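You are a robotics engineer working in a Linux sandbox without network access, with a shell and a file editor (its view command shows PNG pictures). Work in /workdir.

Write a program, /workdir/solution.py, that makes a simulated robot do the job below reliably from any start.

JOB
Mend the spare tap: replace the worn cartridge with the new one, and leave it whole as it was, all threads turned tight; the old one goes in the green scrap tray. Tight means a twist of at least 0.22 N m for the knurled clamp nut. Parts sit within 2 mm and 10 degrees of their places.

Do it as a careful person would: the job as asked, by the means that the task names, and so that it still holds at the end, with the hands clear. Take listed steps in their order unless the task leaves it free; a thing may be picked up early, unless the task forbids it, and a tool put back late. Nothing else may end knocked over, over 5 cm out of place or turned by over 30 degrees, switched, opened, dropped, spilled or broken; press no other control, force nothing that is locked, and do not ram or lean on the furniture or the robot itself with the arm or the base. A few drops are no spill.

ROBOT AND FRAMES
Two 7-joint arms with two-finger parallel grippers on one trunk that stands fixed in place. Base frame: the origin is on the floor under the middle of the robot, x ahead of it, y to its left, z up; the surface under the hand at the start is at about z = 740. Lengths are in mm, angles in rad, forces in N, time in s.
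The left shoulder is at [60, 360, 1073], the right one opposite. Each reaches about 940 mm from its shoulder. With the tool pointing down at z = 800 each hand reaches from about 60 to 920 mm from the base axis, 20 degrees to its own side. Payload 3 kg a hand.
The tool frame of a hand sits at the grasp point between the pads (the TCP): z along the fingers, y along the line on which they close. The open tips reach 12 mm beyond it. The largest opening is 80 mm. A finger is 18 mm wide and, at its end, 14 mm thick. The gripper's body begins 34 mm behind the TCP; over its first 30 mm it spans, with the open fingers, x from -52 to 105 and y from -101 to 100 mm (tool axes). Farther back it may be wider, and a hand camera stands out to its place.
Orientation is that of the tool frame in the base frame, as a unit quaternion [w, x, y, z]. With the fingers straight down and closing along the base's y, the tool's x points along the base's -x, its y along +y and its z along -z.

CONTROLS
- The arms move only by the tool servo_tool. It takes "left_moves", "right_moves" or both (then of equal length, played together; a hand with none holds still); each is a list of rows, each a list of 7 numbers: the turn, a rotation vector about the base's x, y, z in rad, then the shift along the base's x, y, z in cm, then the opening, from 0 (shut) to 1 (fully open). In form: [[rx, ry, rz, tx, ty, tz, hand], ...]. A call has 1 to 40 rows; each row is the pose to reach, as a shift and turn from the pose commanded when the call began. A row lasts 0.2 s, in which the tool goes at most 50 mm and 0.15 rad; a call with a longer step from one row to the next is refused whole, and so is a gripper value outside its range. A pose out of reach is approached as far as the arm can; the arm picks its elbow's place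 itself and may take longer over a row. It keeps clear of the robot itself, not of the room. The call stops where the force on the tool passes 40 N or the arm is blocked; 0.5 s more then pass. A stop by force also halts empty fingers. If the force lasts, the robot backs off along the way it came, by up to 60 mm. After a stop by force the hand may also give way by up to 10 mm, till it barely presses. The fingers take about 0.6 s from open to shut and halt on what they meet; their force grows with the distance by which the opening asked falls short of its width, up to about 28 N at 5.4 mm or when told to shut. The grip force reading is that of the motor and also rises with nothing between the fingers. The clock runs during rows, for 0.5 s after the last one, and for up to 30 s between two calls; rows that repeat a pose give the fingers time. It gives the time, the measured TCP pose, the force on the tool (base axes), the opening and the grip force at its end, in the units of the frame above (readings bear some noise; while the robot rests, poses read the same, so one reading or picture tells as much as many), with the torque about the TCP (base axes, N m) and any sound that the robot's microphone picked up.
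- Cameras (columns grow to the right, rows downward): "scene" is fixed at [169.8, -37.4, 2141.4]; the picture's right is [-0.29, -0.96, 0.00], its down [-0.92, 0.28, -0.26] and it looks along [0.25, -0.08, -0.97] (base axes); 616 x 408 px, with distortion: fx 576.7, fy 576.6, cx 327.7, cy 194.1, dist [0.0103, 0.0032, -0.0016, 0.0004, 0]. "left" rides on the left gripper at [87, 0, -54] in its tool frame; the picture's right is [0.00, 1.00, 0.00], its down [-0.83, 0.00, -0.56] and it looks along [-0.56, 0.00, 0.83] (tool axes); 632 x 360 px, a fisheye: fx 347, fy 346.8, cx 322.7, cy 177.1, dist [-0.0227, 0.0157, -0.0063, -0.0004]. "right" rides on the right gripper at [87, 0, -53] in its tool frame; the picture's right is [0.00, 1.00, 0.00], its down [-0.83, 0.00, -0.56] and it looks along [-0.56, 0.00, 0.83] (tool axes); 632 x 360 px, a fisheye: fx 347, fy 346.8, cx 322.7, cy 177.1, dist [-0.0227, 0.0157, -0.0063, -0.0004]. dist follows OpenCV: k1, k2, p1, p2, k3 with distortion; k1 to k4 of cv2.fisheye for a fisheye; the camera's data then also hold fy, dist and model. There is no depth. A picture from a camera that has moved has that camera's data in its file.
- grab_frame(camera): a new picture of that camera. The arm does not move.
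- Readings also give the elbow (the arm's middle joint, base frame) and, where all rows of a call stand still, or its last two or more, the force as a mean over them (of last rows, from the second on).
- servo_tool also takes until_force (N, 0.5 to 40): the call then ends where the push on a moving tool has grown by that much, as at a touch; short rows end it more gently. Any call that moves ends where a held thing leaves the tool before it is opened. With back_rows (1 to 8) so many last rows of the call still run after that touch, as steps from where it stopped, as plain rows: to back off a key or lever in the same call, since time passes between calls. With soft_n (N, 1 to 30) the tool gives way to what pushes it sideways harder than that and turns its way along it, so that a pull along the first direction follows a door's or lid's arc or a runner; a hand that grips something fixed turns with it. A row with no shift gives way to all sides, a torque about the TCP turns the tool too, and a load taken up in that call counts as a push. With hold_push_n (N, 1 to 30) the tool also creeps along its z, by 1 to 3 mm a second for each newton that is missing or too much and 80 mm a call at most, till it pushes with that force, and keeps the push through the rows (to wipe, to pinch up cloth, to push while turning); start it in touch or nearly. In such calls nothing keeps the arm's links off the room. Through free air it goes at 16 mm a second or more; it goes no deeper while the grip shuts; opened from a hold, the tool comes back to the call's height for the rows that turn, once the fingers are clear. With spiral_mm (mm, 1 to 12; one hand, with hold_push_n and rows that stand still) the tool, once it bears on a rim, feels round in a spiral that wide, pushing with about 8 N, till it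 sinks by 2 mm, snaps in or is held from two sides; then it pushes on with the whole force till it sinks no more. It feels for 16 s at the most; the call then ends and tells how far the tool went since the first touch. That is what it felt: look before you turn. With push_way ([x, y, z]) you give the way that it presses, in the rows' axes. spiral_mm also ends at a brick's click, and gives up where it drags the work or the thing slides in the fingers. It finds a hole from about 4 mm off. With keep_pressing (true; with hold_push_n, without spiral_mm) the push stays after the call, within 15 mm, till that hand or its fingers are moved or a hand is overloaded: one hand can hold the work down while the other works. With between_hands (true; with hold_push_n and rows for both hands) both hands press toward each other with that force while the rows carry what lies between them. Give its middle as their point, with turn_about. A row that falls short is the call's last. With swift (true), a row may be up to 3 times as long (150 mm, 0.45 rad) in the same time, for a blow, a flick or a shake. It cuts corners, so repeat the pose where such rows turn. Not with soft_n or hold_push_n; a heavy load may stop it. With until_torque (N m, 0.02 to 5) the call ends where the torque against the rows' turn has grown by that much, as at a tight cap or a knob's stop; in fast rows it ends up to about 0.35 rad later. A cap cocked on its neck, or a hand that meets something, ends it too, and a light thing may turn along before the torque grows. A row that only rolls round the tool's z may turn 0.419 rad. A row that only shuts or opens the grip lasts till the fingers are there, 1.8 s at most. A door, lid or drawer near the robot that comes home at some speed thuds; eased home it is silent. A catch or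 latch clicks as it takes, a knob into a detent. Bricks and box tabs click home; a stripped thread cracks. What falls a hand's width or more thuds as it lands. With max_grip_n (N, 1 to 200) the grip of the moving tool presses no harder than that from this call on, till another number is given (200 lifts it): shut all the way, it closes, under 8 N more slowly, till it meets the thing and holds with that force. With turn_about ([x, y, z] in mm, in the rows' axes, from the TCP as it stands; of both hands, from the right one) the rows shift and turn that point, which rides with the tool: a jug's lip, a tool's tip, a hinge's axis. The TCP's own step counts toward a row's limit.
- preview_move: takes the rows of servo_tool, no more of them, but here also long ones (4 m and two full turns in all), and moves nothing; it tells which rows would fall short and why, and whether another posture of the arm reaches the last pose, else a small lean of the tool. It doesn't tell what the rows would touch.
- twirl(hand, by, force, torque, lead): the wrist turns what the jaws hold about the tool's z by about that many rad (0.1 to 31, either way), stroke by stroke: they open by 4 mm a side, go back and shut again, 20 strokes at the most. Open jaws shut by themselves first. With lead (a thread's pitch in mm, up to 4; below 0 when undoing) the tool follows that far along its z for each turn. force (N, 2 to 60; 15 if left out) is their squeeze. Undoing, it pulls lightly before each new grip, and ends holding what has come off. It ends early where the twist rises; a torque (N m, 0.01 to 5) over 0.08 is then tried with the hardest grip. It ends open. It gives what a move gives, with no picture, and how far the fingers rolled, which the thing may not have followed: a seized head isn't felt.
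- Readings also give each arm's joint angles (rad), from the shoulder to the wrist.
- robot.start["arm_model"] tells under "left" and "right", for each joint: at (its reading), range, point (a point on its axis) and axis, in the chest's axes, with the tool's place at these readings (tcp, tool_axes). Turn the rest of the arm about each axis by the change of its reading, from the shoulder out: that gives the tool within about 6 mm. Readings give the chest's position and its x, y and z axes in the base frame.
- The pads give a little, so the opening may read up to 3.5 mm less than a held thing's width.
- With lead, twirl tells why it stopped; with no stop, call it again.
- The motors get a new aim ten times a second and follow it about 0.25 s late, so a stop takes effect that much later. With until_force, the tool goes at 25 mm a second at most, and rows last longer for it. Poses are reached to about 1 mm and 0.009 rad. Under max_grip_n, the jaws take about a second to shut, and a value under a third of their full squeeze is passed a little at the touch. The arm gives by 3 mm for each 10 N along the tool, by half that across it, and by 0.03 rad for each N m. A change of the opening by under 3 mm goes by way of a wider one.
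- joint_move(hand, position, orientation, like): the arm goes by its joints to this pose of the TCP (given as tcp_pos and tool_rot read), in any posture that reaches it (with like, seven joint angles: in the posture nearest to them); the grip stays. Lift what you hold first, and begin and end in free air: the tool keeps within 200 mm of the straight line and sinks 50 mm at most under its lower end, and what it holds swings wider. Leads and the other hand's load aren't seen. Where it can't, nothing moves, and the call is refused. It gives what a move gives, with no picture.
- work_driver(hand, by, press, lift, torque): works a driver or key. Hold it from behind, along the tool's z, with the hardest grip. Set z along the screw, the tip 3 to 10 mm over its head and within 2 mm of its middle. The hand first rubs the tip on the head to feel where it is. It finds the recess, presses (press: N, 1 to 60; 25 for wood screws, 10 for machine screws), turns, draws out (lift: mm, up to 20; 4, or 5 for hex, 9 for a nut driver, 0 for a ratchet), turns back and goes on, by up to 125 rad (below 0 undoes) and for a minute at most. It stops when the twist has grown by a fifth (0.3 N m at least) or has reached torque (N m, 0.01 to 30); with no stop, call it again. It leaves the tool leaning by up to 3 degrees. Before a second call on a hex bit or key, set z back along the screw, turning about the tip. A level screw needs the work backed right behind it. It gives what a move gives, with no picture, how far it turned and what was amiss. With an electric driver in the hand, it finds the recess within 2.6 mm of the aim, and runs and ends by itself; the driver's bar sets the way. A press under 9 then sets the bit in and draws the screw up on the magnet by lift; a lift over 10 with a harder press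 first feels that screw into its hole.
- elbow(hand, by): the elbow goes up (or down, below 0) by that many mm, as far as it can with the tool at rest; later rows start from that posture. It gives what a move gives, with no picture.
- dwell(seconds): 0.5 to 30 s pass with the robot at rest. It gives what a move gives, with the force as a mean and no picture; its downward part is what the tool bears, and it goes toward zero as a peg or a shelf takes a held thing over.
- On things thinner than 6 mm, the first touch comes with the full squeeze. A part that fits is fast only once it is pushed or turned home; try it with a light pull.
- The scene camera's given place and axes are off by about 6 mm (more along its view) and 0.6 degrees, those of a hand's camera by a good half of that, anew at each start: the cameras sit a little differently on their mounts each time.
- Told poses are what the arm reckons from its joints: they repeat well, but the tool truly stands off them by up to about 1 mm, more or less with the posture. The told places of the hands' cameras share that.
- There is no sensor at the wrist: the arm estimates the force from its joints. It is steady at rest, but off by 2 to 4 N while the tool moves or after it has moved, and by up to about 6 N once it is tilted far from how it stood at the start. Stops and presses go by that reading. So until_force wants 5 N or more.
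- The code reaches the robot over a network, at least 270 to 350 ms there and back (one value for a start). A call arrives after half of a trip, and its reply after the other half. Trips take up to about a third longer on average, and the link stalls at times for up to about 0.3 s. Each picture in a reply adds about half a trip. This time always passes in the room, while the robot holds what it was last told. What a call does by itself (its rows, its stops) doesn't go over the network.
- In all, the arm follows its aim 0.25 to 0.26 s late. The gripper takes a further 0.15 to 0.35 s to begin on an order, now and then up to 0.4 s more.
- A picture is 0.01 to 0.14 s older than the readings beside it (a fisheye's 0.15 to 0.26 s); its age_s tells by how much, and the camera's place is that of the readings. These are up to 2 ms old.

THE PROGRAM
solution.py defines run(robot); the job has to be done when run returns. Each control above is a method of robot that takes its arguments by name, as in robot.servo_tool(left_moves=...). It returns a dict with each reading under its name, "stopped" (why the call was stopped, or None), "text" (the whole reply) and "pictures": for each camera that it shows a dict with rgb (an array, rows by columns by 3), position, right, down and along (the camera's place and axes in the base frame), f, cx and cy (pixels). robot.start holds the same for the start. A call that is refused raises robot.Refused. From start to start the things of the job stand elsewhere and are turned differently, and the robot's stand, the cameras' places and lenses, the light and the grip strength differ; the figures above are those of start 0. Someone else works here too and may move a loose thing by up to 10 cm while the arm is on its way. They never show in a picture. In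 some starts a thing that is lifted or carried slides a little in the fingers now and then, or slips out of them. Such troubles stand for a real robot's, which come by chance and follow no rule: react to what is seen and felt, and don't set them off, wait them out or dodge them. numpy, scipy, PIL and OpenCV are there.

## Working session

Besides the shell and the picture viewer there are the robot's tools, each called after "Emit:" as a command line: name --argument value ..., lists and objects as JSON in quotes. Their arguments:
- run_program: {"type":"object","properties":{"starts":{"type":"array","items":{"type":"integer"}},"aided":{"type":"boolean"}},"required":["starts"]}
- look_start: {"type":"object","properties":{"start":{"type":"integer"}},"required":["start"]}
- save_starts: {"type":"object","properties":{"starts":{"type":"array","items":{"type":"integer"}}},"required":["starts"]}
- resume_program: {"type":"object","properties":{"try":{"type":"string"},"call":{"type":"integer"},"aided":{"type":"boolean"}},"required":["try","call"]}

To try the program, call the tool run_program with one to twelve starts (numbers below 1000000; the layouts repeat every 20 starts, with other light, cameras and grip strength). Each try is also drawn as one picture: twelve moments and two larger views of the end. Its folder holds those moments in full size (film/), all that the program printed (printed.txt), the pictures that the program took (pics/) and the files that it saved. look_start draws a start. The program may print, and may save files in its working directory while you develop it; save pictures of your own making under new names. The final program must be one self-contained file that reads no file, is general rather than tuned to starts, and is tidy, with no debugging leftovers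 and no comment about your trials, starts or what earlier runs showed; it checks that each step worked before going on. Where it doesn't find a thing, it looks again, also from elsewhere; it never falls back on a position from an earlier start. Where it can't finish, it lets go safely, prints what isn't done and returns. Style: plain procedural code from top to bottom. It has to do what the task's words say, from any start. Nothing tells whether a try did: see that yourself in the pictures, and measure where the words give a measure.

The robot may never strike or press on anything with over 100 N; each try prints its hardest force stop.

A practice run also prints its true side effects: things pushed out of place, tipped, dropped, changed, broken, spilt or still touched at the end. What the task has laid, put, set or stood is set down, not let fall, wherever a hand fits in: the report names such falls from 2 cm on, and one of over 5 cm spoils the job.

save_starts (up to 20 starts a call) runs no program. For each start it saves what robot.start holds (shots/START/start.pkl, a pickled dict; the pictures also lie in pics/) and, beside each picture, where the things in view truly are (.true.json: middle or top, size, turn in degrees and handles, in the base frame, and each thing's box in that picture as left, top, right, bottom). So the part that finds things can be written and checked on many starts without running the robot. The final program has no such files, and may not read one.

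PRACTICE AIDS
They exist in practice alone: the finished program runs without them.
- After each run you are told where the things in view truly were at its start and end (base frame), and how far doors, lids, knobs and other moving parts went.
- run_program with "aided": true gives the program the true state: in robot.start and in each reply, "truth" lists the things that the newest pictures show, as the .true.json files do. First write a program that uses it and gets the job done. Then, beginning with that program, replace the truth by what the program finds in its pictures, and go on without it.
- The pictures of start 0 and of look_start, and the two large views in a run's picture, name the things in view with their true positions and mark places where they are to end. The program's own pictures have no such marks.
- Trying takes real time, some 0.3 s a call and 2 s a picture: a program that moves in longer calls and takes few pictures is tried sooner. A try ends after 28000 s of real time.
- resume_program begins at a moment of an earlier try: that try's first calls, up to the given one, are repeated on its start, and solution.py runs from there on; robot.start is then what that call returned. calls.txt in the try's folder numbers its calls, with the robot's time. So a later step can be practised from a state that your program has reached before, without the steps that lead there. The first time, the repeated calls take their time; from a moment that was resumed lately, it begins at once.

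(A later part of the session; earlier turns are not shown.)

```bash
cd /workdir && cat src/30_vision.py src/40_search.py
```

```text
# ---------------------------------------------------------------- pictures

EDGE = 0.05
STANDING = (30, 30, 1e-3, 1e-5, 1e-5, 0.3)
ANYHOW = (10, 10, 10, 0.2, 0.2, 0.2)


def make_shot(picture, hand, width):
    """A picture with what the fits need of it: its camera, its colours and its edges."""
    image = cv2.GaussianBlur(np.log(picture["rgb"].astype(np.float32) + 20), (0, 0), 0.8)
    axes = np.array([picture["right"], picture["down"], picture["along"]], float).T
    dx, dy = (cv2.Scharr(image, cv2.CV_32F, *order, scale=1 / 32) for order in ((1, 0), (0, 1)))
    red, green, blue = np.log(np.maximum(np.exp(image) - 16, 4)).transpose(2, 0, 1)
    return dict(camera=pose(picture["position"], Rotation.from_matrix(axes).as_matrix()),
                focal=np.array([picture["f"], picture["fy"]]), centre=np.array([picture["cx"], picture["cy"]]),
                dist=np.array(picture["dist"], float), fingers=finger_shapes(hand, width),
                tints=np.dstack([green, red - green, blue - green]),
                edges=np.dstack([(dx * dx - dy * dy).sum(2), (2 * dx * dy).sum(2)]))


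def camera_of(shot):
    return shot["camera"] @ state["mount"]


def project(shot, points):
    """Pixels of points in a fisheye picture."""
    local = apply(inverse(camera_of(shot)), points)
    radius = np.hypot(local[..., 0], local[..., 1]) + 1e-9
    angle = np.minimum(np.arctan2(radius, local[..., 2]), 1.3)
    bent = angle * np.polyval([*shot["dist"][::-1], 1], angle * angle)
    return local[..., :2] * (bent / radius)[..., None] * shot["focal"] + shot["centre"]


def in_picture(shot, pixels, margin=3):
    size = np.array(shot["tints"].shape[1::-1])
    return np.all((pixels > margin) & (pixels < size - 1 - margin), axis=-1)


def sample(image, pixels):
    rows, columns = pixels[..., 1].ravel(), pixels[..., 0].ravel()
    layers = [ndimage.map_coordinates(layer, [rows, columns], order=1, mode="nearest")
              for layer in np.atleast_3d(image).transpose(2, 0, 1)]
    return np.stack(layers, axis=-1).reshape(pixels.shape[:-1] + image.shape[2:])


def seen_lines(shapes, shot, others, spacing_px=4.0):
    """The shapes' visible line points, their pixels and the lines' normals in the picture."""
    eye = camera_of(shot)[:3, 3]
    spacing = spacing_px * np.linalg.norm(shapes[0]["at"][:3, 3] - eye) / shot["focal"][0]
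    points, ways = outline(shapes, eye, others + shot["fingers"], spacing)
    pixels = project(shot, points)
    normals = unit(project(shot, points + 0.1 * ways) - pixels)[:, ::-1] * [1, -1]
    keep = in_picture(shot, pixels)
    return points[keep], pixels[keep], normals[keep]


def edge_profiles(shot, pixels, normals, offsets):
    """How strongly the picture changes across each line, at these offsets from it."""
    along = normals[:, ::-1] * [1, -1]
    spots = pixels[:, None] + offsets[None, :, None] * normals[:, None]
    edges = sum(sample(shot["edges"], spots + side * along[:, None]) for side in (-1.5, 0, 1.5)) / 3
    doubled = np.c_[normals[:, 0] ** 2 - normals[:, 1] ** 2, 2 * normals[:, 0] * normals[:, 1]]
    across = np.einsum("ijk,ik->ij", edges, doubled)
    return np.sqrt(np.maximum(2 * across - np.linalg.norm(edges, axis=2), 0))


def nearest_edges(shot, pixels, normals, reach):
    """For each line point, the offset of the likeliest edge near it and how clear that edge is."""
    offsets = np.arange(-2.5 * reach - 1, 2.5 * reach + 1.1, 0.5)
    strength = ndimage.gaussian_filter1d(edge_profiles(shot, pixels, normals, offsets), 1.0, axis=1)
    before, middle, after = strength[:, :-2], strength[:, 1:-1], strength[:, 2:]
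    clear = np.where((middle >= before) & (middle > after), middle ** 2 / (middle ** 2 + EDGE ** 2), 0)
    best = np.argmax(clear * np.exp(-0.5 * (offsets[1:-1] / reach) ** 2), axis=1)
    pick = np.arange(len(pixels)), best
    bend = np.minimum(before[pick] - 2 * middle[pick] + after[pick], -1e-9)
    return offsets[1:-1][best] + np.clip(0.25 * (before[pick] - after[pick]) / bend, -0.5, 0.5), clear[pick]


def support(shapes, shots, others):
    """The share of the shapes' lines that the pictures bear out, and the number of points tried."""
    total, count = 0.0, 0
    for shot in shots:
        points, pixels, normals = seen_lines(shapes, shot, others)
        if len(points):
            offset, clear = nearest_edges(shot, pixels, normals, 1.0)
            total += np.sum(np.sqrt(clear) * np.exp(-0.5 * (offset / 0.9) ** 2))
            count += len(points)
    return total / (count + 5), count


def likeness(tints, colour):
    low, high = np.array(COLOURS[colour]) + state["wood"]
    beyond = np.maximum(np.maximum(low - tints, tints - high), 0) / (0.15, 0.04, 0.04)
    return np.exp(-0.5 * (beyond ** 2).sum(-1))


def colour_match(name, T, shots, others):
    """The share of a thing's visible spots that have its colour; a half if none can be seen."""
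    colour, spots = SPOTS[name]
    spots = apply(T, spots)
    if name == "nut":  # it mirrors the wood, but for where it faces up
        spots = spots[distance(placed(SHAPES[name], T), spots + 2 * UP) > 1.3]
    matches = [[0.5, 0.5]]
    for shot in shots:
        pixels = project(shot, spots)
        covers = placed(SHAPES[name], T) + others + shot["fingers"]
        seen = in_picture(shot, pixels) & ~hidden(covers, spots, camera_of(shot)[:3, 3])
        matches.append(likeness(sample(shot["tints"], pixels[seen]), colour))
    return np.concatenate(matches).mean()


def fit(shapes, T, shots, others, freedom, reaches=(6, 4, 2.5, 1.5, 1), axes=np.eye(3), mount_freedom=(1e-5,) * 6):
    """Move the shapes from the pose T until their lines lie on the edges in the pictures.

    freedom is how far they may be off: shifts along and turns about the axes. With
    mount_freedom, the camera's seat on the hand is corrected as well.
    """
    stiffness = 1 / np.r_[freedom, mount_freedom] ** 2
    moved = np.zeros(12)
    for reach in reaches:
        slopes, gaps, weights = [], [], []
        for shot in shots:
            points, pixels, normals = seen_lines(placed(shapes, T), shot, others)
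            if len(points):
                offset, clear = nearest_edges(shot, pixels, normals, reach)
                slope = np.stack([((project(shot, points + 0.01 * axis) - pixels) * normals).sum(1) * 100
                                  for axis in np.eye(3)], axis=1)
                camera = camera_of(shot)
                slopes.append(np.c_[slope @ axes, np.cross(points - T[:3, 3], slope) @ axes, -slope @ camera[:3, :3],
                                    -np.cross(points - camera[:3, 3], slope) @ camera[:3, :3]])
                gaps.append(offset)
                weights.append(clear)
        if not slopes:
            break
        slopes, gaps, weights = (np.concatenate(a) for a in (slopes, gaps, weights))
        step = np.zeros(12)
        for scale in (1.0, 0.8, 0.6, 0.5, 0.5):
            weight = weights / (1 + ((gaps - slopes @ step) / (scale * reach)) ** 2) ** 2 / reach ** 2
            step = np.linalg.solve(slopes.T @ (slopes * weight[:, None]) + np.diag(stiffness),
                                   slopes.T @ (gaps * weight) - stiffness * moved)
        moved += step
        T = pose(T[:3, 3] + axes @ step[:3], rotation(axes @ step[3:6]) @ T[:3, :3])
        state["mount"] = state["mount"] @ pose(step[6:9], rotation(step[9:]))
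    return T


# ---------------------------------------------------------------- finding things in pictures

MAP_CELL = 4.0
MAP_CORNER = np.array([150.0, -850.0])
MAP_SIZE = (250, 320)
CHARTS = ("to_clutter", "to_edge", "to_tall")


def tap_shapes():
    """The body with all that sits on it, in the body's own frame."""
    return SHAPES["body"] + [shape for name in state["stack"] for shape in placed(SHAPES[name], SEAT[name])]


def shapes_of(name):
    return tap_shapes() if name == "body" else SHAPES[name]


def pose_of(name):
    if name == state["held"]:
        return state["hand"] @ state["grasp"]
    if name in state["stack"]:
        return state["at"]["body"] @ SEAT[name]
    return state["at"][name]


def middle_of(name, T):
    return apply(T, SPOTS[name][1].mean(0))


def is_known(name):
    return name in state["at"] or name in state["stack"] or name == state["held"]


def scene(*without):
    """The shapes of all things whose places are known, but for those named."""
    names = [name for name in [*state["at"], state["held"]] if name and name not in without]
    return [shape for name in names for shape in placed(shapes_of(name), pose_of(name))]


def floor_at(point):
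    """Height of what a thing would stand on there: the tap's board, the tray or the bench."""
    for name, index in (("body", 1), ("tray", 0)):
        if name in state["at"]:
            plate = SHAPES[name][index]
            local = apply(inverse(state["at"][name]), point)[:2]
            if np.all((local > plate["low"][:2]) & (local < plate["high"][:2])):
                return TABLE + plate["high"][2]
    return TABLE


def quality(name, T, shots):
    """How well the pictures show the thing at this pose, from 0 to 1."""
    others = scene(name)
    share, count = support(placed(shapes_of(name), T), shots, others)
    return share * (0.55 + 0.45 * colour_match(name, T, shots, others)) * min(1.0, count / 30)


def credit(name, T, shots):
    """A pose's quality, less where the thing would reach into the bench or others, or stand where strange things do."""
    skin, others = apply(T, skin_of(shapes_of(name))), scene(name)
    depth = max(TABLE - skin[:, 2].min(), -distance(others, skin).min() if others else 0)
    strange, tall = (on_map(key, middle_of(name, T)) < 0 for key in ("to_clutter", "to_tall"))
    return quality(name, T, shots) - 0.03 * max(0.0, depth - 3) - 0.1 * strange - 0.3 * tall


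def best_of(finds):
    return max(finds, key=lambda find: find[0])


def cover_mask(shot, shapes):
    mask = np.zeros(shot["tints"].shape[:2], np.uint8)
    for shape in shapes:
        cv2.fillConvexPoly(mask, cv2.convexHull(np.round(project(shot, skin_of([shape]))).astype(np.int32)), 1)
    return cv2.dilate(mask, np.ones((5, 5), np.uint8)) > 0


def bench_mask(shot):
    """The pixels that look at the bench where it was charted as bare."""
    flat = (np.indices(shot["tints"].shape[:2])[::-1].transpose(1, 2, 0) - shot["centre"]) / shot["focal"]
    angle, camera = np.linalg.norm(flat, axis=2, keepdims=True), camera_of(shot)
    rays = np.dstack([unit(flat) * np.sin(angle), np.cos(angle)]) @ camera[:3, :3].T
    points = camera[:3, 3] + rays * (TABLE - camera[2, 3]) / np.minimum(rays[..., 2:], -1e-3)
    return np.min([on_map(key, points) for key in CHARTS], axis=0) > 4


def colour_seeds(name, shots, heights, count):
    """Places that have the thing's colour in the pictures, the likeliest first."""
    colour, spots = SPOTS[name]
    size = 0.5 * np.linalg.norm(spots - spots.mean(0), axis=1).mean()
    axes = np.arange(280, 950, 6.0), np.arange(-700, 300, 6.0), TABLE + np.array(heights, float)
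    places = lattice(*axes)
    known = [shape for shape in scene(name) if "field" in shape]
    votes, views = np.zeros(len(places)), np.zeros(len(places))
    for shot in shots:
        match = likeness(shot["tints"], colour)
        match = np.where(bench_mask(shot) & ~cover_mask(shot, known), match, np.minimum(match, 0.2))
        blur = size * shot["focal"][0] / (camera_of(shot)[2, 3] - TABLE)
        blobs = cv2.GaussianBlur(match, (0, 0), blur) - 0.8 * cv2.GaussianBlur(match, (0, 0), 3 * blur)
        pixels = project(shot, places)
        seen = in_picture(shot, pixels)
        seen[seen] = sample(cover_mask(shot, shot["fingers"]).astype(np.float32), pixels[seen]) < 0.5
        votes[seen] += np.sqrt(np.maximum(sample(blobs, pixels[seen]), 0))
        views += seen
    votes /= views + 0.5
    seeds = []
    while len(seeds) < count and votes.max() > 0.08:
        seeds.append(places[np.argmax(votes)])
        votes[np.linalg.norm(places - seeds[-1], axis=1) < 20 + 2 * size] = 0
    return seeds


def attitudes(name, kind):
    """Orientations to try: "standing", "resting" in any way that is stable, or "leaning" anyhow."""
    yaws = np.arange(0, 360, 15)
    if name == "lever":
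        rolls = {"standing": [0], "resting": [0, 90, -90, 130, -130, 180], "leaning": [0, 90, -90, 180]}[kind]
        slopes = [-50, -20, 20, 50] if kind == "leaning" else [0]
        return [about("xyz", (roll, slope, yaw)) for roll in rolls for slope in slopes for yaw in yaws]
    upright = [about("z", yaw) for yaw in {"body": yaws, "tray": yaws[:6], "old": yaws[:6:2],
                                           "new": yaws[:6:2]}.get(name, [0])]
    tilts = {"standing": [], "resting": [90, 180], "leaning": [15, 30, 48, 68, 90, 112, 135, 158, 180]}[kind]
    return upright + [about("yz", (tilt, yaw)) for tilt in tilts
                      for yaw in np.linspace(0, 360, 1 + int(23 * np.sin(np.radians(tilt))), endpoint=False)]


def edge_maps(shot):
    """For eight directions, how near each pixel is to an edge that runs that way."""
    if "maps" not in shot:
        doubled = np.arange(8) * np.pi / 4
        across = shot["edges"] @ np.array([np.cos(doubled), np.sin(doubled)], np.float32)
        power = np.maximum(3 * across - 2 * np.linalg.norm(shot["edges"], axis=2, keepdims=True), 0)
        maps = ndimage.gaussian_filter(np.sqrt(power / (power + EDGE ** 2)), (1, 1, 0))
        maps = ndimage.maximum_filter(maps, (3, 3, 1))
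        shot["maps"] = maps - 0.5 * maps.mean(2, keepdims=True)
    return shot["maps"]


def rough_match(shapes, T, shifts, shots, others):
    """How well the lines meet edges when the shapes are moved from T by each of the shifts."""
    total, count = np.zeros(len(shifts)), 8
    for shot in shots:
        points, pixels, normals = seen_lines(placed(shapes, T), shot, others, 7.0)
        if len(points):
            maps = edge_maps(shot)
            way = np.round(np.arctan2(normals[:, 1], normals[:, 0]) / np.pi * 8).astype(int) % 8
            slide = project(shot, points.mean(0) + shifts) - project(shot, points.mean(0))
            spots = np.clip(np.round(pixels + slide[:, None]).astype(int), 0, np.array(maps.shape[1::-1]) - 1)
            total += maps[spots[..., 1], spots[..., 0], way].sum(1)
            count += len(points)
    return total / count


def search(name, shots, seeds, kind):
    """The best pose of a thing near any of the seeds, and its quality."""
    shapes, others = shapes_of(name), scene(name)
    skin, middle = skin_of(shapes), SPOTS[name][1].mean(0)
    span = np.arange(-18, 19, 3.0 if kind == "leaning" else 2.0)
    shifts = lattice(span, span, span if kind == "leaning" else [0])
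    guesses = []
    for seed in seeds:
        for turn in attitudes(name, kind):
            T = pose(seed - turn @ middle, turn)
            if kind != "leaning":
                T[2, 3] = (TABLE if name in ("body", "tray") else floor_at(seed)) - (skin @ turn[2]).min()
            scores = rough_match(shapes, T, shifts, shots, others if kind == "leaning" else [])
            guesses.append((scores.max(), shifted(T, shifts[scores.argmax()])))
    guesses.sort(key=lambda guess: -guess[0] * (1 + colour_match(name, guess[1], shots[:1], [])))
    fits = [fit(shapes, T, shots, others, STANDING if kind == "standing" else ANYHOW, (4, 3, 2, 1.5, 1))
            for _, T in guesses[:3 if kind == "standing" else 10]]
    return best_of([(0.0, None)] + [(credit(name, T, shots), T) for T in fits])


def learn_wood(shots):
    """The bench's colour under this light: the commonest strong tint in reach of the hand."""
    places = lattice(np.arange(400, 760, 6.0), np.arange(-400, 100, 6.0), [TABLE])
    tints = np.concatenate([sample(shot["tints"], pixels[in_picture(shot, pixels)])
                            for shot in shots for pixels in [project(shot, places)]])
    state["wood"] = np.median(tints[tints[:, 2] < np.percentile(tints[:, 2], 70)], axis=0)


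def map_bench(shots):
    """Chart where the bench is bare, and where something tall (the leaflet, a wall) bounds it."""
    cells = lattice(*(np.arange(n) for n in MAP_SIZE)) * MAP_CELL + MAP_CORNER
    places = np.c_[cells, np.full(len(cells), TABLE)]
    wood, views, shaded = (np.zeros(len(places)) for _ in range(3))
    for shot in shots:
        pixels = project(shot, places)
        inside = in_picture(shot, pixels) & (sample(cover_mask(shot, shot["fingers"]) * 1.0, pixels) < 0.5)
        covered = sample(cover_mask(shot, scene()) * 1.0, pixels) > 0.5
        wood += (inside & ~covered) * likeness(sample(shot["tints"], pixels), "wood")
        views += inside & ~covered
        shaded += inside & covered
    under_spout = np.linalg.norm(cells - apply(state["at"]["body"], (0, -140, 0))[:2], axis=1) < 90
    bare = np.where(views > 0, wood > 0.55 * views, shaded > 0) | (distance(scene(), places) < 10) | under_spout
    bare = ndimage.binary_opening(ndimage.median_filter(bare.reshape(MAP_SIZE), 3), iterations=3)
    tap_row, tap_column = np.round((state["at"]["body"][:2, 3] - MAP_CORNER) / MAP_CELL).astype(int)
    patches = ndimage.label(bare)[0]
    bare = patches == patches[tap_row, tap_column]
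    bench = ndimage.binary_fill_holes(ndimage.binary_closing(np.pad(bare, 12), iterations=10))[12:-12, 12:-12]
    tall = ~bench
    tall[:tap_row - 15] = tall[tap_row - 15]
    for key, blocked in zip(CHARTS, (bench & ~bare, ~bench & ~tall, tall)):
        outside, inside = ndimage.distance_transform_edt(~blocked), ndimage.distance_transform_edt(blocked)
        state[key] = np.where(blocked, 0.5 - inside, outside - 0.5) * MAP_CELL


def on_map(key, points):
    return sample(state[key], ((points[..., :2] - MAP_CORNER) / MAP_CELL)[..., ::-1])
```

```bash
cd /workdir && cat src/50_arm.py src/60_plan.py
```

```text
# ---------------------------------------------------------------- the arm

DOWN = np.diag([-1.0, 1.0, -1.0])
ELBOW_ROOM = 140.0


def hand_pose(position, yaw=0.0, pitch=0.0):
    """Fingers down. At yaw 0 the camera is on the robot's side; pitch tips the fingers away from it."""
    return pose(position, about("z", yaw) @ about("y", -pitch) @ DOWN)


def hand_yaw(hand):
    return wrap(yaw_of(hand[:3, :3] @ DOWN) - 45) + 45


def hand_lean(hand):
    return 180 - tilt_of(hand)


def raised(hand, height):
    return shifted(hand, height * UP)


def backed(hand, length):
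    return hand @ pose((0, 0, -length))


def between(start, end, step):
    """Hand poses along a straight way, turning only through the wrist's free range."""
    yaws = [hand_yaw(start), hand_yaw(end)]
    leans = [Rotation.from_matrix(swing(-UP, hand[:3, 2])).as_rotvec() for hand in (start, end)]
    shift = end[:3, 3] - start[:3, 3]
    turn = np.radians(abs(yaws[1] - yaws[0])) + np.linalg.norm(leans[1] - leans[0])
    count = max(1, int(np.ceil(max(np.linalg.norm(shift) / step, turn / 0.14))))
    return [pose(start[:3, 3] + share * shift, rotation(leans[0] + share * (leans[1] - leans[0]))
                 @ about("z", yaws[0] + share * (yaws[1] - yaws[0])) @ DOWN)
            for share in np.arange(1, count + 1) / count]


def poses_along(route, step):
    return [hand for leg in zip(route, route[1:]) for hand in between(*leg, step)]


def forget(name):
    """Note that a thing is no longer where it was thought to be."""
    state["last_seen"][name] = pose_of(name)
    state["at"].pop(name, None)
    if name in state["stack"]:
        state["stack"].remove(name)
    if name == state["held"]:
        state["held"] = None


def take_in(reply):
    """Keep the readings of a reply, and tell why the call was stopped, if it was."""
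    w, x, y, z = reply["right_tool_rot"]
    state["hand"] = pose(reply["right_tcp_pos"], Rotation.from_quat([x, y, z, w]).as_matrix())
    state["width"], state["joints"] = reply["right_grip_width"], np.array(reply["right_joint angles"])
    state["twist"] = reply["right_torque"][2]
    stopped = reply.get("stopped") or ""
    if state["held"] and (state["width"] < 3 or "left the tool" in stopped):
        forget(state["held"])
        raise Setback("it slipped out of the fingers")
    return stopped


def row(turn=(0, 0, 0), shift=(0, 0, 0)):
    return [*map(float, turn), *(float(mm) / 10 for mm in shift), state["opening"]]


def row_to(hand):
    return row(turn_between(state["hand"], hand), hand[:3, 3] - state["hand"][:3, 3])


def servo(rows, **options):
    return take_in(state["robot"].servo_tool(right_moves=rows, **options))


def move(target, step=40.0, **options):
    """Go straight to a hand pose, by at most step mm a row."""
    for _ in range(8):
        way = between(state["hand"], target, step)
        rows = [row_to(hand) for hand in way[:21]]
        stopped = servo(rows + rows[-1:], **options)
        if stopped or len(way) <= 21:
            return stopped
    return "the arm does not get there"


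def roll_to(yaw, rise=0.0):
    """Turn the upright hand on the spot."""
    turn = np.radians(yaw - hand_yaw(state["hand"]))
    count = max(6, int(abs(turn) / 0.4) + 1)
    rows = [row(share * turn * -state["hand"][:3, 2], share * rise * UP) for share in np.arange(1, count + 1) / count]
    return servo(rows + rows[-1:])


def arm_axes(joints):
    """A point on each joint's axis, the axes' directions and the hand's pose, at these joint angles."""
    model, T, points, axes = state["arm"], state["chest"], [], []
    for angle, point, axis in zip(joints - model["at"], np.array(model["point"]), np.array(model["axis"])):
        points.append(apply(T, point))
        axes.append(T[:3, :3] @ axis)
        turn = rotation(angle * axis)
        T = T @ pose(point - turn @ point, turn)
    return np.array(points), np.array(axes), T @ pose(model["tcp"], np.transpose(model["tool_axes"]))


def follow(joints, hand, swivel=0.0):
    """The joint angles at a hand pose near by: the arm turns its joints the least, and swivels its elbow by so much."""
    for _ in range(3):
        points, axes, now = arm_axes(joints)
        slopes = np.c_[np.cross(axes, now[:3, 3] - points) / 300, axes].T
        idle = np.linalg.svd(slopes)[2][-1]
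        joints = joints + np.linalg.pinv(slopes, 1e-3) @ np.r_[(hand - now)[:3, 3] / 300, turn_between(now, hand)]
        joints, swivel = joints + swivel * idle * np.sign(idle[0] - idle[2]), 0.0
    return joints


def postures(joints, route):
    return list(itertools.accumulate(poses_along(route, 40), follow, initial=joints))


def strain(joints, route):
    """Above 0 where, along a route, the elbow nears the wall, the arm is stretched, the upper arm twists
    far or a joint nears its end; above 1 where the arm would not get through."""
    way, (low, high) = np.array(postures(joints, route)), np.transpose(state["arm"]["range"])
    room = on_map("to_tall", np.array([[250, arm_axes(posture)[0][3, 1]] for posture in way])).min()
    return max((ELBOW_ROOM - room) / 20, (0.8 - way[:, 3].min()) / 0.2, np.abs(way[:, 2]).max() - 1.0,
               1 + 10 * np.max([low - way, way - high]))


def plan_swivel(joints, route):
    """The postures through which to swivel the elbow before going along a route, and the strain that remains."""
    chains = [list(itertools.accumulate([step] * 8, lambda posture, by: follow(posture, route[0], by), initial=joints))
              for step in (-0.35, 0.35)]
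    choices = [(chain[1:count + 1], strain(chain[count], route)) for chain in chains for count in range(len(chain))]
    return min(choices, key=lambda choice: max(choice[1], -0.6) + 0.04 * len(choice[0]))


def swivel_to(joints):
    x, y, z, w = Rotation.from_matrix(state["hand"][:3, :3]).as_quat().tolist()
    try:
        take_in(state["robot"].joint_move(hand="right", position=state["hand"][:3, 3].tolist(),
                                          orientation=[w, x, y, z], like=joints.tolist()))
    except state["robot"].Refused:
        print("The elbow cannot be swivelled here.")


def in_reach(hand):
    route, home = [raised(hand, 150), backed(hand, 60), hand], np.array(state["arm"]["at"])
    joints = postures(home, [arm_axes(home)[2], route[0]])[-1]
    if strain(joints, route) > 1 and plan_swivel(joints, route)[1] > 1:
        return False
    rows = [row_to(step) for step in between(state["hand"], route[0], 80)[::-3][::-1] + route[1:]]
    return hand_lean(hand) < 10 or "every row is in reach" in state["robot"].preview_move(right_moves=rows)["text"]


def set_fingers(width, force=200):
    state["opening"] = float(np.clip(width / 80, 0, 1))
    return servo([row()] * 2, max_grip_n=force)


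def take_shot():
    picture = state["robot"].grab_frame(camera="right")["pictures"]["right"]
    return make_shot(picture, state["hand"], state["width"])


def park_left_arm():
    shift = np.array([400, 430, 1200]) - state["robot"].start["left_tcp_pos"]
    count = int(np.linalg.norm(shift) / 40) + 1
    rows = [[0, 0, 0, *map(float, shift * (i + 1) / count / 10), 1] for i in range(count)]
    take_in(state["robot"].servo_tool(left_moves=rows))


# ---------------------------------------------------------------- planning

ROOM = 10.0
SPARE_OPENING = 14.0
STEEPEST = 70.0
RANK = 1000.0
ROLL = 28.0  # how far the fingertips go to roll the lever's handle by a quarter turn
GRIPPER = skin_of([block((-24, -104, -64), (24, 104, -32)), block((-54, -23, -84), (-24, 23, -35)),
                   block((24, -28, -88), (108, 28, -35)), block((-40, -108, -108), (40, 108, -64), spacing=15),
                   turned([(0, -270, 0), (70, -270, 0), (58, -108, 0), (0, -108, 0)], spacing=20)])

TAP_TOP = [turned([(0, 100, 0), (85, 100, 0), (85, 190, 0), (0, 190, 0)])]

# Where a part may be gripped: on which of its shapes, how far along it, how wide it is there, and how far
# the TCP stays back and aside. The first grip is the one by which it is taken off and put on.
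CARTRIDGE_GRIPS = [(1, 68, 10, 0, 0), (1, 62, 10, 6, 0), (0, 47, 24.2, 0, 0), (0, 47, 24.2, 6, 0), (0, 20, 34.2, 6, 0)]
GRIPS = {"old": CARTRIDGE_GRIPS, "new": CARTRIDGE_GRIPS,
         "ring": [(0, 6, 34.2, 8, 0), (0, 4.5, 34.2, 2, 0), (0, 5.5, 34.2, 9, 6), (0, 5.5, 34.2, 9, -6)],
         "nut": [(0, 20, 49.2, 7, 0), (0, 13, 49.2, 0, 0), (0, 13, 49.2, 6, 0), (0, 6, 49.2, 4, 0)],
         "dome": [(0, 24, 57.4, 5.5, 0), (0, 20, 57.4, 0, 0), (0, 14, 57.4, 5, 0), (0, 7, 57.4, 0, 0)],
         "lever": [(0, 9.4, 25.6, 4, 0), (0, 9.4, 25.6, 9, 0), (1, 38, 13.6, 4, 0), (1, 38, 13.6, 8, 0),
                   (1, 54, 15.6, 7, 0)]}

# How far from upright a part may be set down, to settle on its base by itself.
SLACK = {"old": 20, "new": 20, "ring": 60, "nut": 30, "dome": 25, "lever": 25}


def hand_points(hand, width):
    return np.r_[apply(hand, GRIPPER), skin_of(finger_shapes(hand, width))]


def load_points(hand):
    return apply(hand @ state["grasp"], SKINS[state["held"]]) if state["held"] else np.zeros((0, 3))


def gaps(points, obstacles):
    """How near the points come to strange things on the bench, to the leaflet or a wall, and to each obstacle."""
    height = points[:, 2] - TABLE
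    low = points[height < 60]
    clutter = np.hypot(np.maximum(on_map("to_clutter", low), 0), np.maximum(low[:, 2] - TABLE - 45, 0))
    tall = 0.3 * (on_map("to_tall", points[::3] - np.outer(height[::3], (0.25, 0, 0))) + 8)
    found = [clutter.min(initial=ROOM), tall.min()]
    points = points[height < 260]
    points = points[np.argsort(points[:, 2])]
    for shape in obstacles:
        middle = apply(shape["at"], (shape["low"] + shape["high"]) / 2)
        reach = np.abs(shape["at"][:3, :3]) @ (shape["high"] - shape["low"]) / 2 + ROOM
        near = points[:np.searchsorted(points[:, 2], middle[2] + reach[2])]
        near = near[(np.abs(near[:, 0] - middle[0]) < reach[0]) & (np.abs(near[:, 1] - middle[1]) < reach[1])]
        found.append(distance([shape], near).min() if len(near) else ROOM)
    return np.array(found)


def crowding(hands, width, obstacles):
    """0 where the hand has room at all these poses, more the nearer it comes to things, infinite where it hits."""
    own, least = hand_points(np.eye(4), width), np.inf
    for some in filter(None, (hands[:1], hands[1:])):
        points = np.concatenate([apply(hand, own) for hand in some])
        least = np.minimum(least, gaps(points, obstacles))
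        if least.min() < 0 or points[:, 2].min() < TABLE:
            return np.inf
    short = np.maximum(ROOM - least, 0)
    return np.sum(short + short ** 3 / 40)


def mishap(hand, words):
    """A setback that is held against hand poses like this one from now on."""
    state["mishaps"].append(hand)
    return Setback(words)


def cheapest(options, more_cost, patience=250):
    """The option that costs least, once more_cost is added to its own; None if none can be done."""
    def own_cost(option):
        blame = sum(0.5 ** (apart_in_plan(option["hand"], hand) / 25) for hand in state["mishaps"])
        return option["cost"] + (60 * blame ** 3 + 40 * blame if blame < 2.5 else np.inf)

    best, least, too_far = None, np.inf, []
    for tried, option in enumerate(sorted(options, key=own_cost)):
        if own_cost(option) >= least or best and tried > patience:
            break
        total = own_cost(option) + more_cost(option)
        if total < least and len(too_far) < 30 and all(apart(option["hand"], hand) > 25 for hand in too_far):
            if in_reach(option["hand"]):
                best, least = option, total
            else:
                too_far.append(option["hand"])
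    return best


def posture_cost(hand):
    yaw = hand_yaw(hand)
    return abs(yaw - 35) / 15 + hand_lean(hand) / 8 if -76 < yaw < 200 and hand_lean(hand) < STEEPEST else np.inf


def way_down(hand):
    return [raised(hand, height) for height in (0, 25, 50, 90, 130)]


def way_in(hand, back):
    """The poses on the way to a hand pose, the last first: down to a place so far behind it, then along the fingers."""
    return [backed(hand, length) for length in np.arange(0, back - 10, 15)] + way_down(backed(hand, back))


def obstacles_now():
    """All known things and, while a part is missing, the space on top of the tap, where it may be."""
    missing = "body" in state["at"] and not all(is_known(name) for name in SEAT)
    return scene(state["held"]) + (placed(TAP_TOP, state["at"]["body"]) if missing else [])


def moving_points(hand):
    return np.r_[hand_points(hand, max(state["width"], 80 * state["opening"])), load_points(hand)]


def level_for(hands, height):
    """How high the hand has to be, at these attitudes, to pass that far over the bench."""
    return TABLE + height + max(hand[2, 3] - moving_points(hand)[:, 2].min() for hand in hands)


def plan_route(start, target, height):
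    """A way over the top of things: up, across at the lowest level above this height that is clear, and down."""
    if apart_in_plan(start, target) < 8:
        return [start, target]
    obstacles, turning_place, least = obstacles_now(), state["turning_place"], np.inf
    base = max(min(start[2, 3], TABLE + 240), target[2, 3], level_for([start, target], height))
    for level, detour in lattice(base + np.array([0, 20, 45, 75, 110, 150]), [0, 1]):
        cost = (level - base) / 15 + 3 * detour
        if cost < least:
            stops = [(turning_place, start), (turning_place, target)] * int(detour) + [(target[:2, 3], target)]
            across = [raised(start, max(0.0, level - start[2, 3]))]
            across += [pose((*place, level), hand[:3, :3]) for place, hand in stops]
            short = ROOM - np.min([gaps(moving_points(hand), obstacles) for hand in poses_along(across, 20)], axis=0)
            cost += np.sum(np.maximum(short, 0) ** 2)
            if cost < least:
                least, route = cost, [start, *across, target]
    return route


def travel(target, *onward):
    """Go to a hand pose, clear of all things, in a posture that also serves for the poses onward from there."""
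    route = plan_route(state["hand"], target, 220 if state["bumped"] or "body" not in state["at"] else 90)
    expected = strain(state["joints"], [*route, *onward])
    if len(route) > 2 and expected > 0.1:
        top = raised(route[0], max(0.0, level_for(route[:1], 220) - route[0][2, 3]))
        high_route = plan_route(top, target, 200)
        swivel, remaining = plan_swivel(postures(state["joints"], [route[0], top])[-1], [*high_route, *onward])
        if remaining < expected - 0.1 and not move(top, 30.0):
            route = high_route
            for joints in swivel[::-2][::-1]:
                swivel_to(joints)
    for before, hand in zip(route, route[1:]):
        if apart(before, hand) > 0.5:
            state["bumped"] = bool(move(hand, 30.0 if state["held"] else 45.0))
            if state["bumped"] or apart(state["hand"], hand) > 12:
                move(before, 20.0)
                raise mishap(target, "the arm did not get through")


def seatings(name, grasp):
    """Ways to hold a part so gripped at its seat. The dome and the ring, though round, are best turned as they were."""
    yaws = {"lever": [0], "old": [0, 180], "new": [0, 180]}.get(name, range(0, 360, 15))
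    return [dict(cost=posture_cost(hand) + 8 * (yaw != 0 and name in ("dome", "ring")), hand=hand) for yaw in yaws
            for hand in [state["at"]["body"] @ pose(SEAT[name][:3, 3], about("z", yaw)) @ inverse(grasp)]
            if hand_lean(hand) < 12 and -60 < hand_yaw(hand) < 150]


def rests(name, grasp, width):
    """Ways to set a part so gripped down at the origin, the best first: the hand, and the pose that the part
    settles in. Standing it up ranks before laying it on its side, and that before leaving it upside down."""
    hand, held = inverse(grasp), hand_pose((0, 0, 0)) @ grasp
    side = unit(held[2, :3] * [name != "lever", 1, 0] + [0, 1e-4, 0])
    gripper = hand_points(hand, width + 8)
    lying = 45 if name == "lever" else 10
    for rank, tilt, slack in ((1, 0, SLACK[name]), (1 if name == "old" else 2, 90, lying), (3, 180, lying)):
        offs = np.arange(-slack, slack + 1, 5)
        ups = np.outer(np.sin(np.radians(tilt + offs)), side) + np.outer(np.cos(np.radians(tilt + offs)), UP)
        leans = np.degrees(np.arccos(np.clip(ups @ held[2, :3], -1, 1)))
        bottoms = (SKINS[name] @ ups.T).min(0)
        falls = np.maximum(0.5 + bottoms - (gripper @ ups.T).min(0), 0)
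        costs = np.where((leans < 56) & (falls < 10), np.abs(offs) + 3 * falls + leans / 8, np.inf)
        for i in np.argsort(costs)[:min(4, np.isfinite(costs).sum())]:
            part = pose(turn=swing(held[:3, :3] @ ups[i], UP)) @ held
            settled = pose(turn=swing(part[:3, :3] @ ups[len(ups) // 2], UP)) @ part
            yield dict(cost=rank * RANK + costs[i], rank=rank, fall=falls[i],
                       hand=raised(part @ hand, falls[i] - bottoms[i] - part[2, 3]),
                       settled=raised(settled, -apply(settled, SKINS[name])[:, 2].min()))


def can_close(name, T, hand, width):
    """Whether the fingers shut to this width on a part at T without meeting the bench or more of the part."""
    points = hand_points(hand, width)
    return points[:, 2].min() > TABLE and distance(placed(SHAPES[name], T), points[len(GRIPPER):]).min() > -1.5


def grasps(name, T, worst_rank):
    """Ways to grip a part that lies at T. Those by which it can be put on rank first, then the
    others by how well it can be set down from them."""
    options = []
    for number, (index, height, width, back, aside) in enumerate(GRIPS[name] if worst_rank else GRIPS[name][:1]):
        shape = SHAPES[name][index]
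        frame = T @ shape["at"]
        axis, spot = frame[:3, 2], apply(frame, (0, 0, height))
        square = "field" not in shape
        first = frame[:3, 1] if square or abs(axis[2]) > 0.95 else unit(np.cross(axis, UP))
        for angle in np.radians(np.arange(0, 360, 90 if square else 15)):
            across = rotation(axis * angle) @ first
            down = unit(across * across[2] - UP)
            pitched = [rotation(across * np.radians(pitch)) @ down
                       for pitch in (0, 20, -20, 32, -32, 44, -44, 54, -54, 66, -66)]
            for way in [-axis] + (pitched if worst_rank else []):
                hand = pose(spot, np.array([np.cross(across, way), across, way]).T) @ pose((aside, 0, -back))
                if abs(across[2]) < 0.65 and posture_cost(hand) < np.inf:
                    grasp = inverse(hand) @ T
                    seats = seatings(name, grasp) if number == 0 and way @ axis < -0.999 else []
                    twist = abs(wrap(yaw_of(DOWN @ grasp[:3, :3]))) if name == "lever" else 0
                    if seats and twist < 20:
                        cost = posture_cost(hand) + twist + min(seat["cost"] for seat in seats) / 2
                        options.append(dict(cost=cost, rank=0, hand=hand, width=width))
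                    elif worst_rank and can_close(name, T, hand, width):
                        rest = next(rests(name, grasp, width), None)
                        if rest and rest["rank"] <= worst_rank:
                            options.append(dict(rest, cost=rest["cost"] + posture_cost(hand), hand=hand, width=width))
    return options


def passes(name, poses, obstacles):
    """Whether a part gets from the first of these poses through the others without running into things."""
    skin = apply(poses[0], SKINS[name])
    sides = SKINS[name][skin[:, 2] > skin[:, 2].min() + 3]
    first = gaps(apply(poses[0], sides), obstacles)[1:]
    later = gaps(np.concatenate([apply(T, sides) for T in poses[1:]]), obstacles)[1:]
    return np.all(later > np.minimum(first, 0) - 1.5)


def plan_grasp(name, T, worst_rank, ignoring=None):
    """How to grip a part that lies at T, and from how far back to come to it."""
    others = scene(name, "body", ignoring) + placed(tap_shapes(), state["at"]["body"])
    obstacles = others + placed(SHAPES[name], T)

    def more_cost(option):
        hand = option["hand"]
        hands = way_in(hand, option["back"])
        if near_tap(T[:3, 3], 25):
            return crowding(hands + way_down(hand), option["opening"], obstacles)
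        cost = crowding(hands, option["opening"], obstacles)
        return cost if cost < np.inf and passes(name, [step @ inverse(hand) @ T for step in hands], others) else np.inf

    return cheapest([dict(option, cost=option["cost"] + cost, opening=option["width"] + spare, back=back)
                     for option in grasps(name, T, worst_rank) for spare, back, cost in
                     ((SPARE_OPENING, 45, 0), (SPARE_OPENING, 90, 15), (7, 45, 30), (7, 90, 45))], more_cost)


def plan_nudge(name):
    """How to bring a part into the open with the shut fingers: by a push from the side or, if it is
    flat or rolls, by pressing on its top."""
    T, others = pose_of(name), scene(name)
    skin, middle = apply(T, SKINS[name]), middle_of(name, T)
    low, high = skin[:, 2].min(), skin[:, 2].max()
    rolls = name != "lever" and abs(T[2, 2]) < 0.3
    options, outcomes = [], {}
    for heading, length in itertools.product(range(0, 360, 15), (25, 50, 80, 120)):
        way = about("z", heading)[:, 0]
        goal = middle + length * way
        if (not passes(name, [shifted(T, step * way) for step in range(0, length + 1, 8)], others)
                or on_map("to_edge", goal) < min(on_map("to_edge", middle), 50)):
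            continue
        fall = low - floor_at(goal)
        room = min(distance(others, [goal + 70 * UP])[0], on_map("to_tall", goal) - 30)
        end_cost = length / 8 + fall + max(0.0, 90 - room)
        behind = 21 - ((skin - middle) @ way)[np.abs((skin - middle) @ np.cross(UP, way)) < 17].min()
        starts = [(middle - behind * way, 0.75 * low + 0.25 * high, 0)]
        if rolls and abs(way @ T[:3, 2]) < 0.3:
            starts += [(apply(T, (0, 0, min(15, SHAPES[name][0]["high"][2] / 2))), high, 20)]
        elif name == "ring":
            starts += [(middle, high, 20), (middle + 13 * way, high, 30)]
        pitches = (0, 22, -22, -40, -55, -68)
        for (spot, height, cost), yaw, pitch in itertools.product(starts, range(-75, 196, 15), pitches):
            hand = backed(hand_pose((*spot[:2], height + 9 * abs(np.sin(np.radians(pitch)))), yaw, pitch), 12)
            options.append(dict(cost=cost + end_cost + posture_cost(hand) + abs(wrap(yaw - heading, 90)) / 3,
                                hand=hand, shift=(length + 8) * way, on_top=height == high,
                                end=shifted(T, length * way - fall * UP), key=(heading, length)))

    def more_cost(option):
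        hand, shift = option["hand"], option["shift"]
        swept = [shifted(hand, share * shift) for share in (0.25, 0.5, 0.75)]
        cost = crowding(way_in(hand, 70) + swept + way_in(shifted(hand, shift), 70), 0, others)
        if cost < np.inf:
            cost += crowding(way_in(raised(hand, 1), 70), 0, placed(SHAPES[name], T)) / 10
        if cost < np.inf and option["key"] not in outcomes:
            outcomes[option["key"]] = plan_grasp(name, option["end"], 3)
        return cost + (0 if outcomes.get(option["key"]) else RANK - np.linalg.norm(shift))

    return cheapest(options, more_cost, 10000)


def plan_roll(T):
    """How to roll the lever, fallen at T, a quarter turn towards upright, with the shut fingers on its handle."""
    others, across = scene("lever"), unit(np.cross(T[:3, 0], UP))
    top = apply(T @ SHAPES["lever"][1]["at"], (0, 0, 63)) + 8.5 * UP
    options = []
    for way in (across, -across) if tilt_of(T) > 40 and abs(T[2, 0]) < 0.25 else ():
        ends = [shifted(T, length * way) for length in (0, 12, 24, 36)]
        stays = all(floor_at(point) == floor_at(top) and on_map("to_edge", point) > 20
                    for end in ends for point in (end[:3, 3], middle_of("lever", end)))
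        if way @ T[:3, 2] < 0.3 and stays and passes("lever", ends, others):
            heading = np.degrees(np.arctan2(way[1], way[0]))
            options += [dict(cost=posture_cost(hand) + 15 * (turn % 180 == 0), hand=hand, shift=ROLL * way, on_top=True)
                        for turn in (0, 90, 180, 270) for hand in [hand_pose(top - 6 * way + 12 * UP, heading + turn)]]

    def more_cost(option):
        return crowding(way_in(option["hand"], 70) + way_in(shifted(option["hand"], option["shift"]), 70), 0, others)

    return cheapest(options, more_cost)


def free_spots(name):
    """Places on the bench to lay a part aside, with their costs: near the tap, but
    not beyond its spout, and far from edges and other things."""
    span = np.arange(-300, 301, 20)
    spots = state["at"]["body"][:3, 3] + lattice(span, span, [0])
    size = np.hypot(*SKINS[name][:, :2].T).max() if name != "lever" else 45
    taken = skin_of(scene(name))[::3, :2]
    to_things = np.array([np.linalg.norm(taken - spot[:2], axis=1).min() for spot in spots])
    free = np.min([to_things, on_map("to_clutter", spots) - 30, on_map("to_tall", spots) - 60], axis=0) - size
    to_edge = on_map("to_edge", spots)
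    from_tap = apply(inverse(state["at"]["body"]), spots)
    stretch = np.linalg.norm((spots - arm_axes(state["joints"])[0][0])[:, :2], axis=1)
    costs = (np.linalg.norm(from_tap, axis=1) / 12 + 8 * (from_tap[:, 1] < -60) + np.maximum(stretch - 700, 0) / 4
             + np.maximum(130 - to_edge, 0) / 3 + np.maximum(30 - free, 0)
             + (not state["fitting"]) * np.maximum(100 - free, 0) / 3)
    return [(costs[i], spots[i]) for i in np.flatnonzero((free > 10) & (to_edge > size + 25) & (stretch < 790))]


def tray_spots():
    offsets = lattice([-10, 0, 10], [-10, 0, 10], [4])
    return [(np.linalg.norm(offset), apply(state["at"]["tray"], offset)) for offset in offsets]


def plan_rest(name, spots):
    """Where and how to set the held part down, so that it is easier to grip the next time."""
    obstacles, width = scene(name), state["width"]
    middle = SKINS[name].mean(0)
    for rest in rests(name, state["grasp"], width):
        centred = pose(-apply(rest["settled"], middle) * [1, 1, 0])
        options = [dict(cost=cost + posture_cost(turned_there @ rest["hand"]), fall=rest["fall"], rank=rest["rank"],
                        hand=turned_there @ rest["hand"], settled=turned_there @ rest["settled"])
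                   for cost, spot in spots for yaw in range(-70, 200, 20)
                   for turned_there in [pose(spot, about("z", yaw)) @ centred]]
        failed = []

        def more_cost(option):
            T = option["settled"]
            cost = crowding(way_down(option["hand"]), width + 8, obstacles)
            if cost == np.inf or not passes(name, [raised(T, 200), T], obstacles):
                return np.inf
            if name == "old":
                return cost
            if len(failed) < 60 and all(apart(T, other) > 30 for other in failed):
                if plan_roll(T) if name == "lever" and rest["rank"] > 1 else plan_grasp(name, T, rest["rank"] - 1):
                    return cost
                failed.append(T)
            return cost + RANK

        best = cheapest(options, more_cost, 2500)
        if best:
            return best
    return None
```

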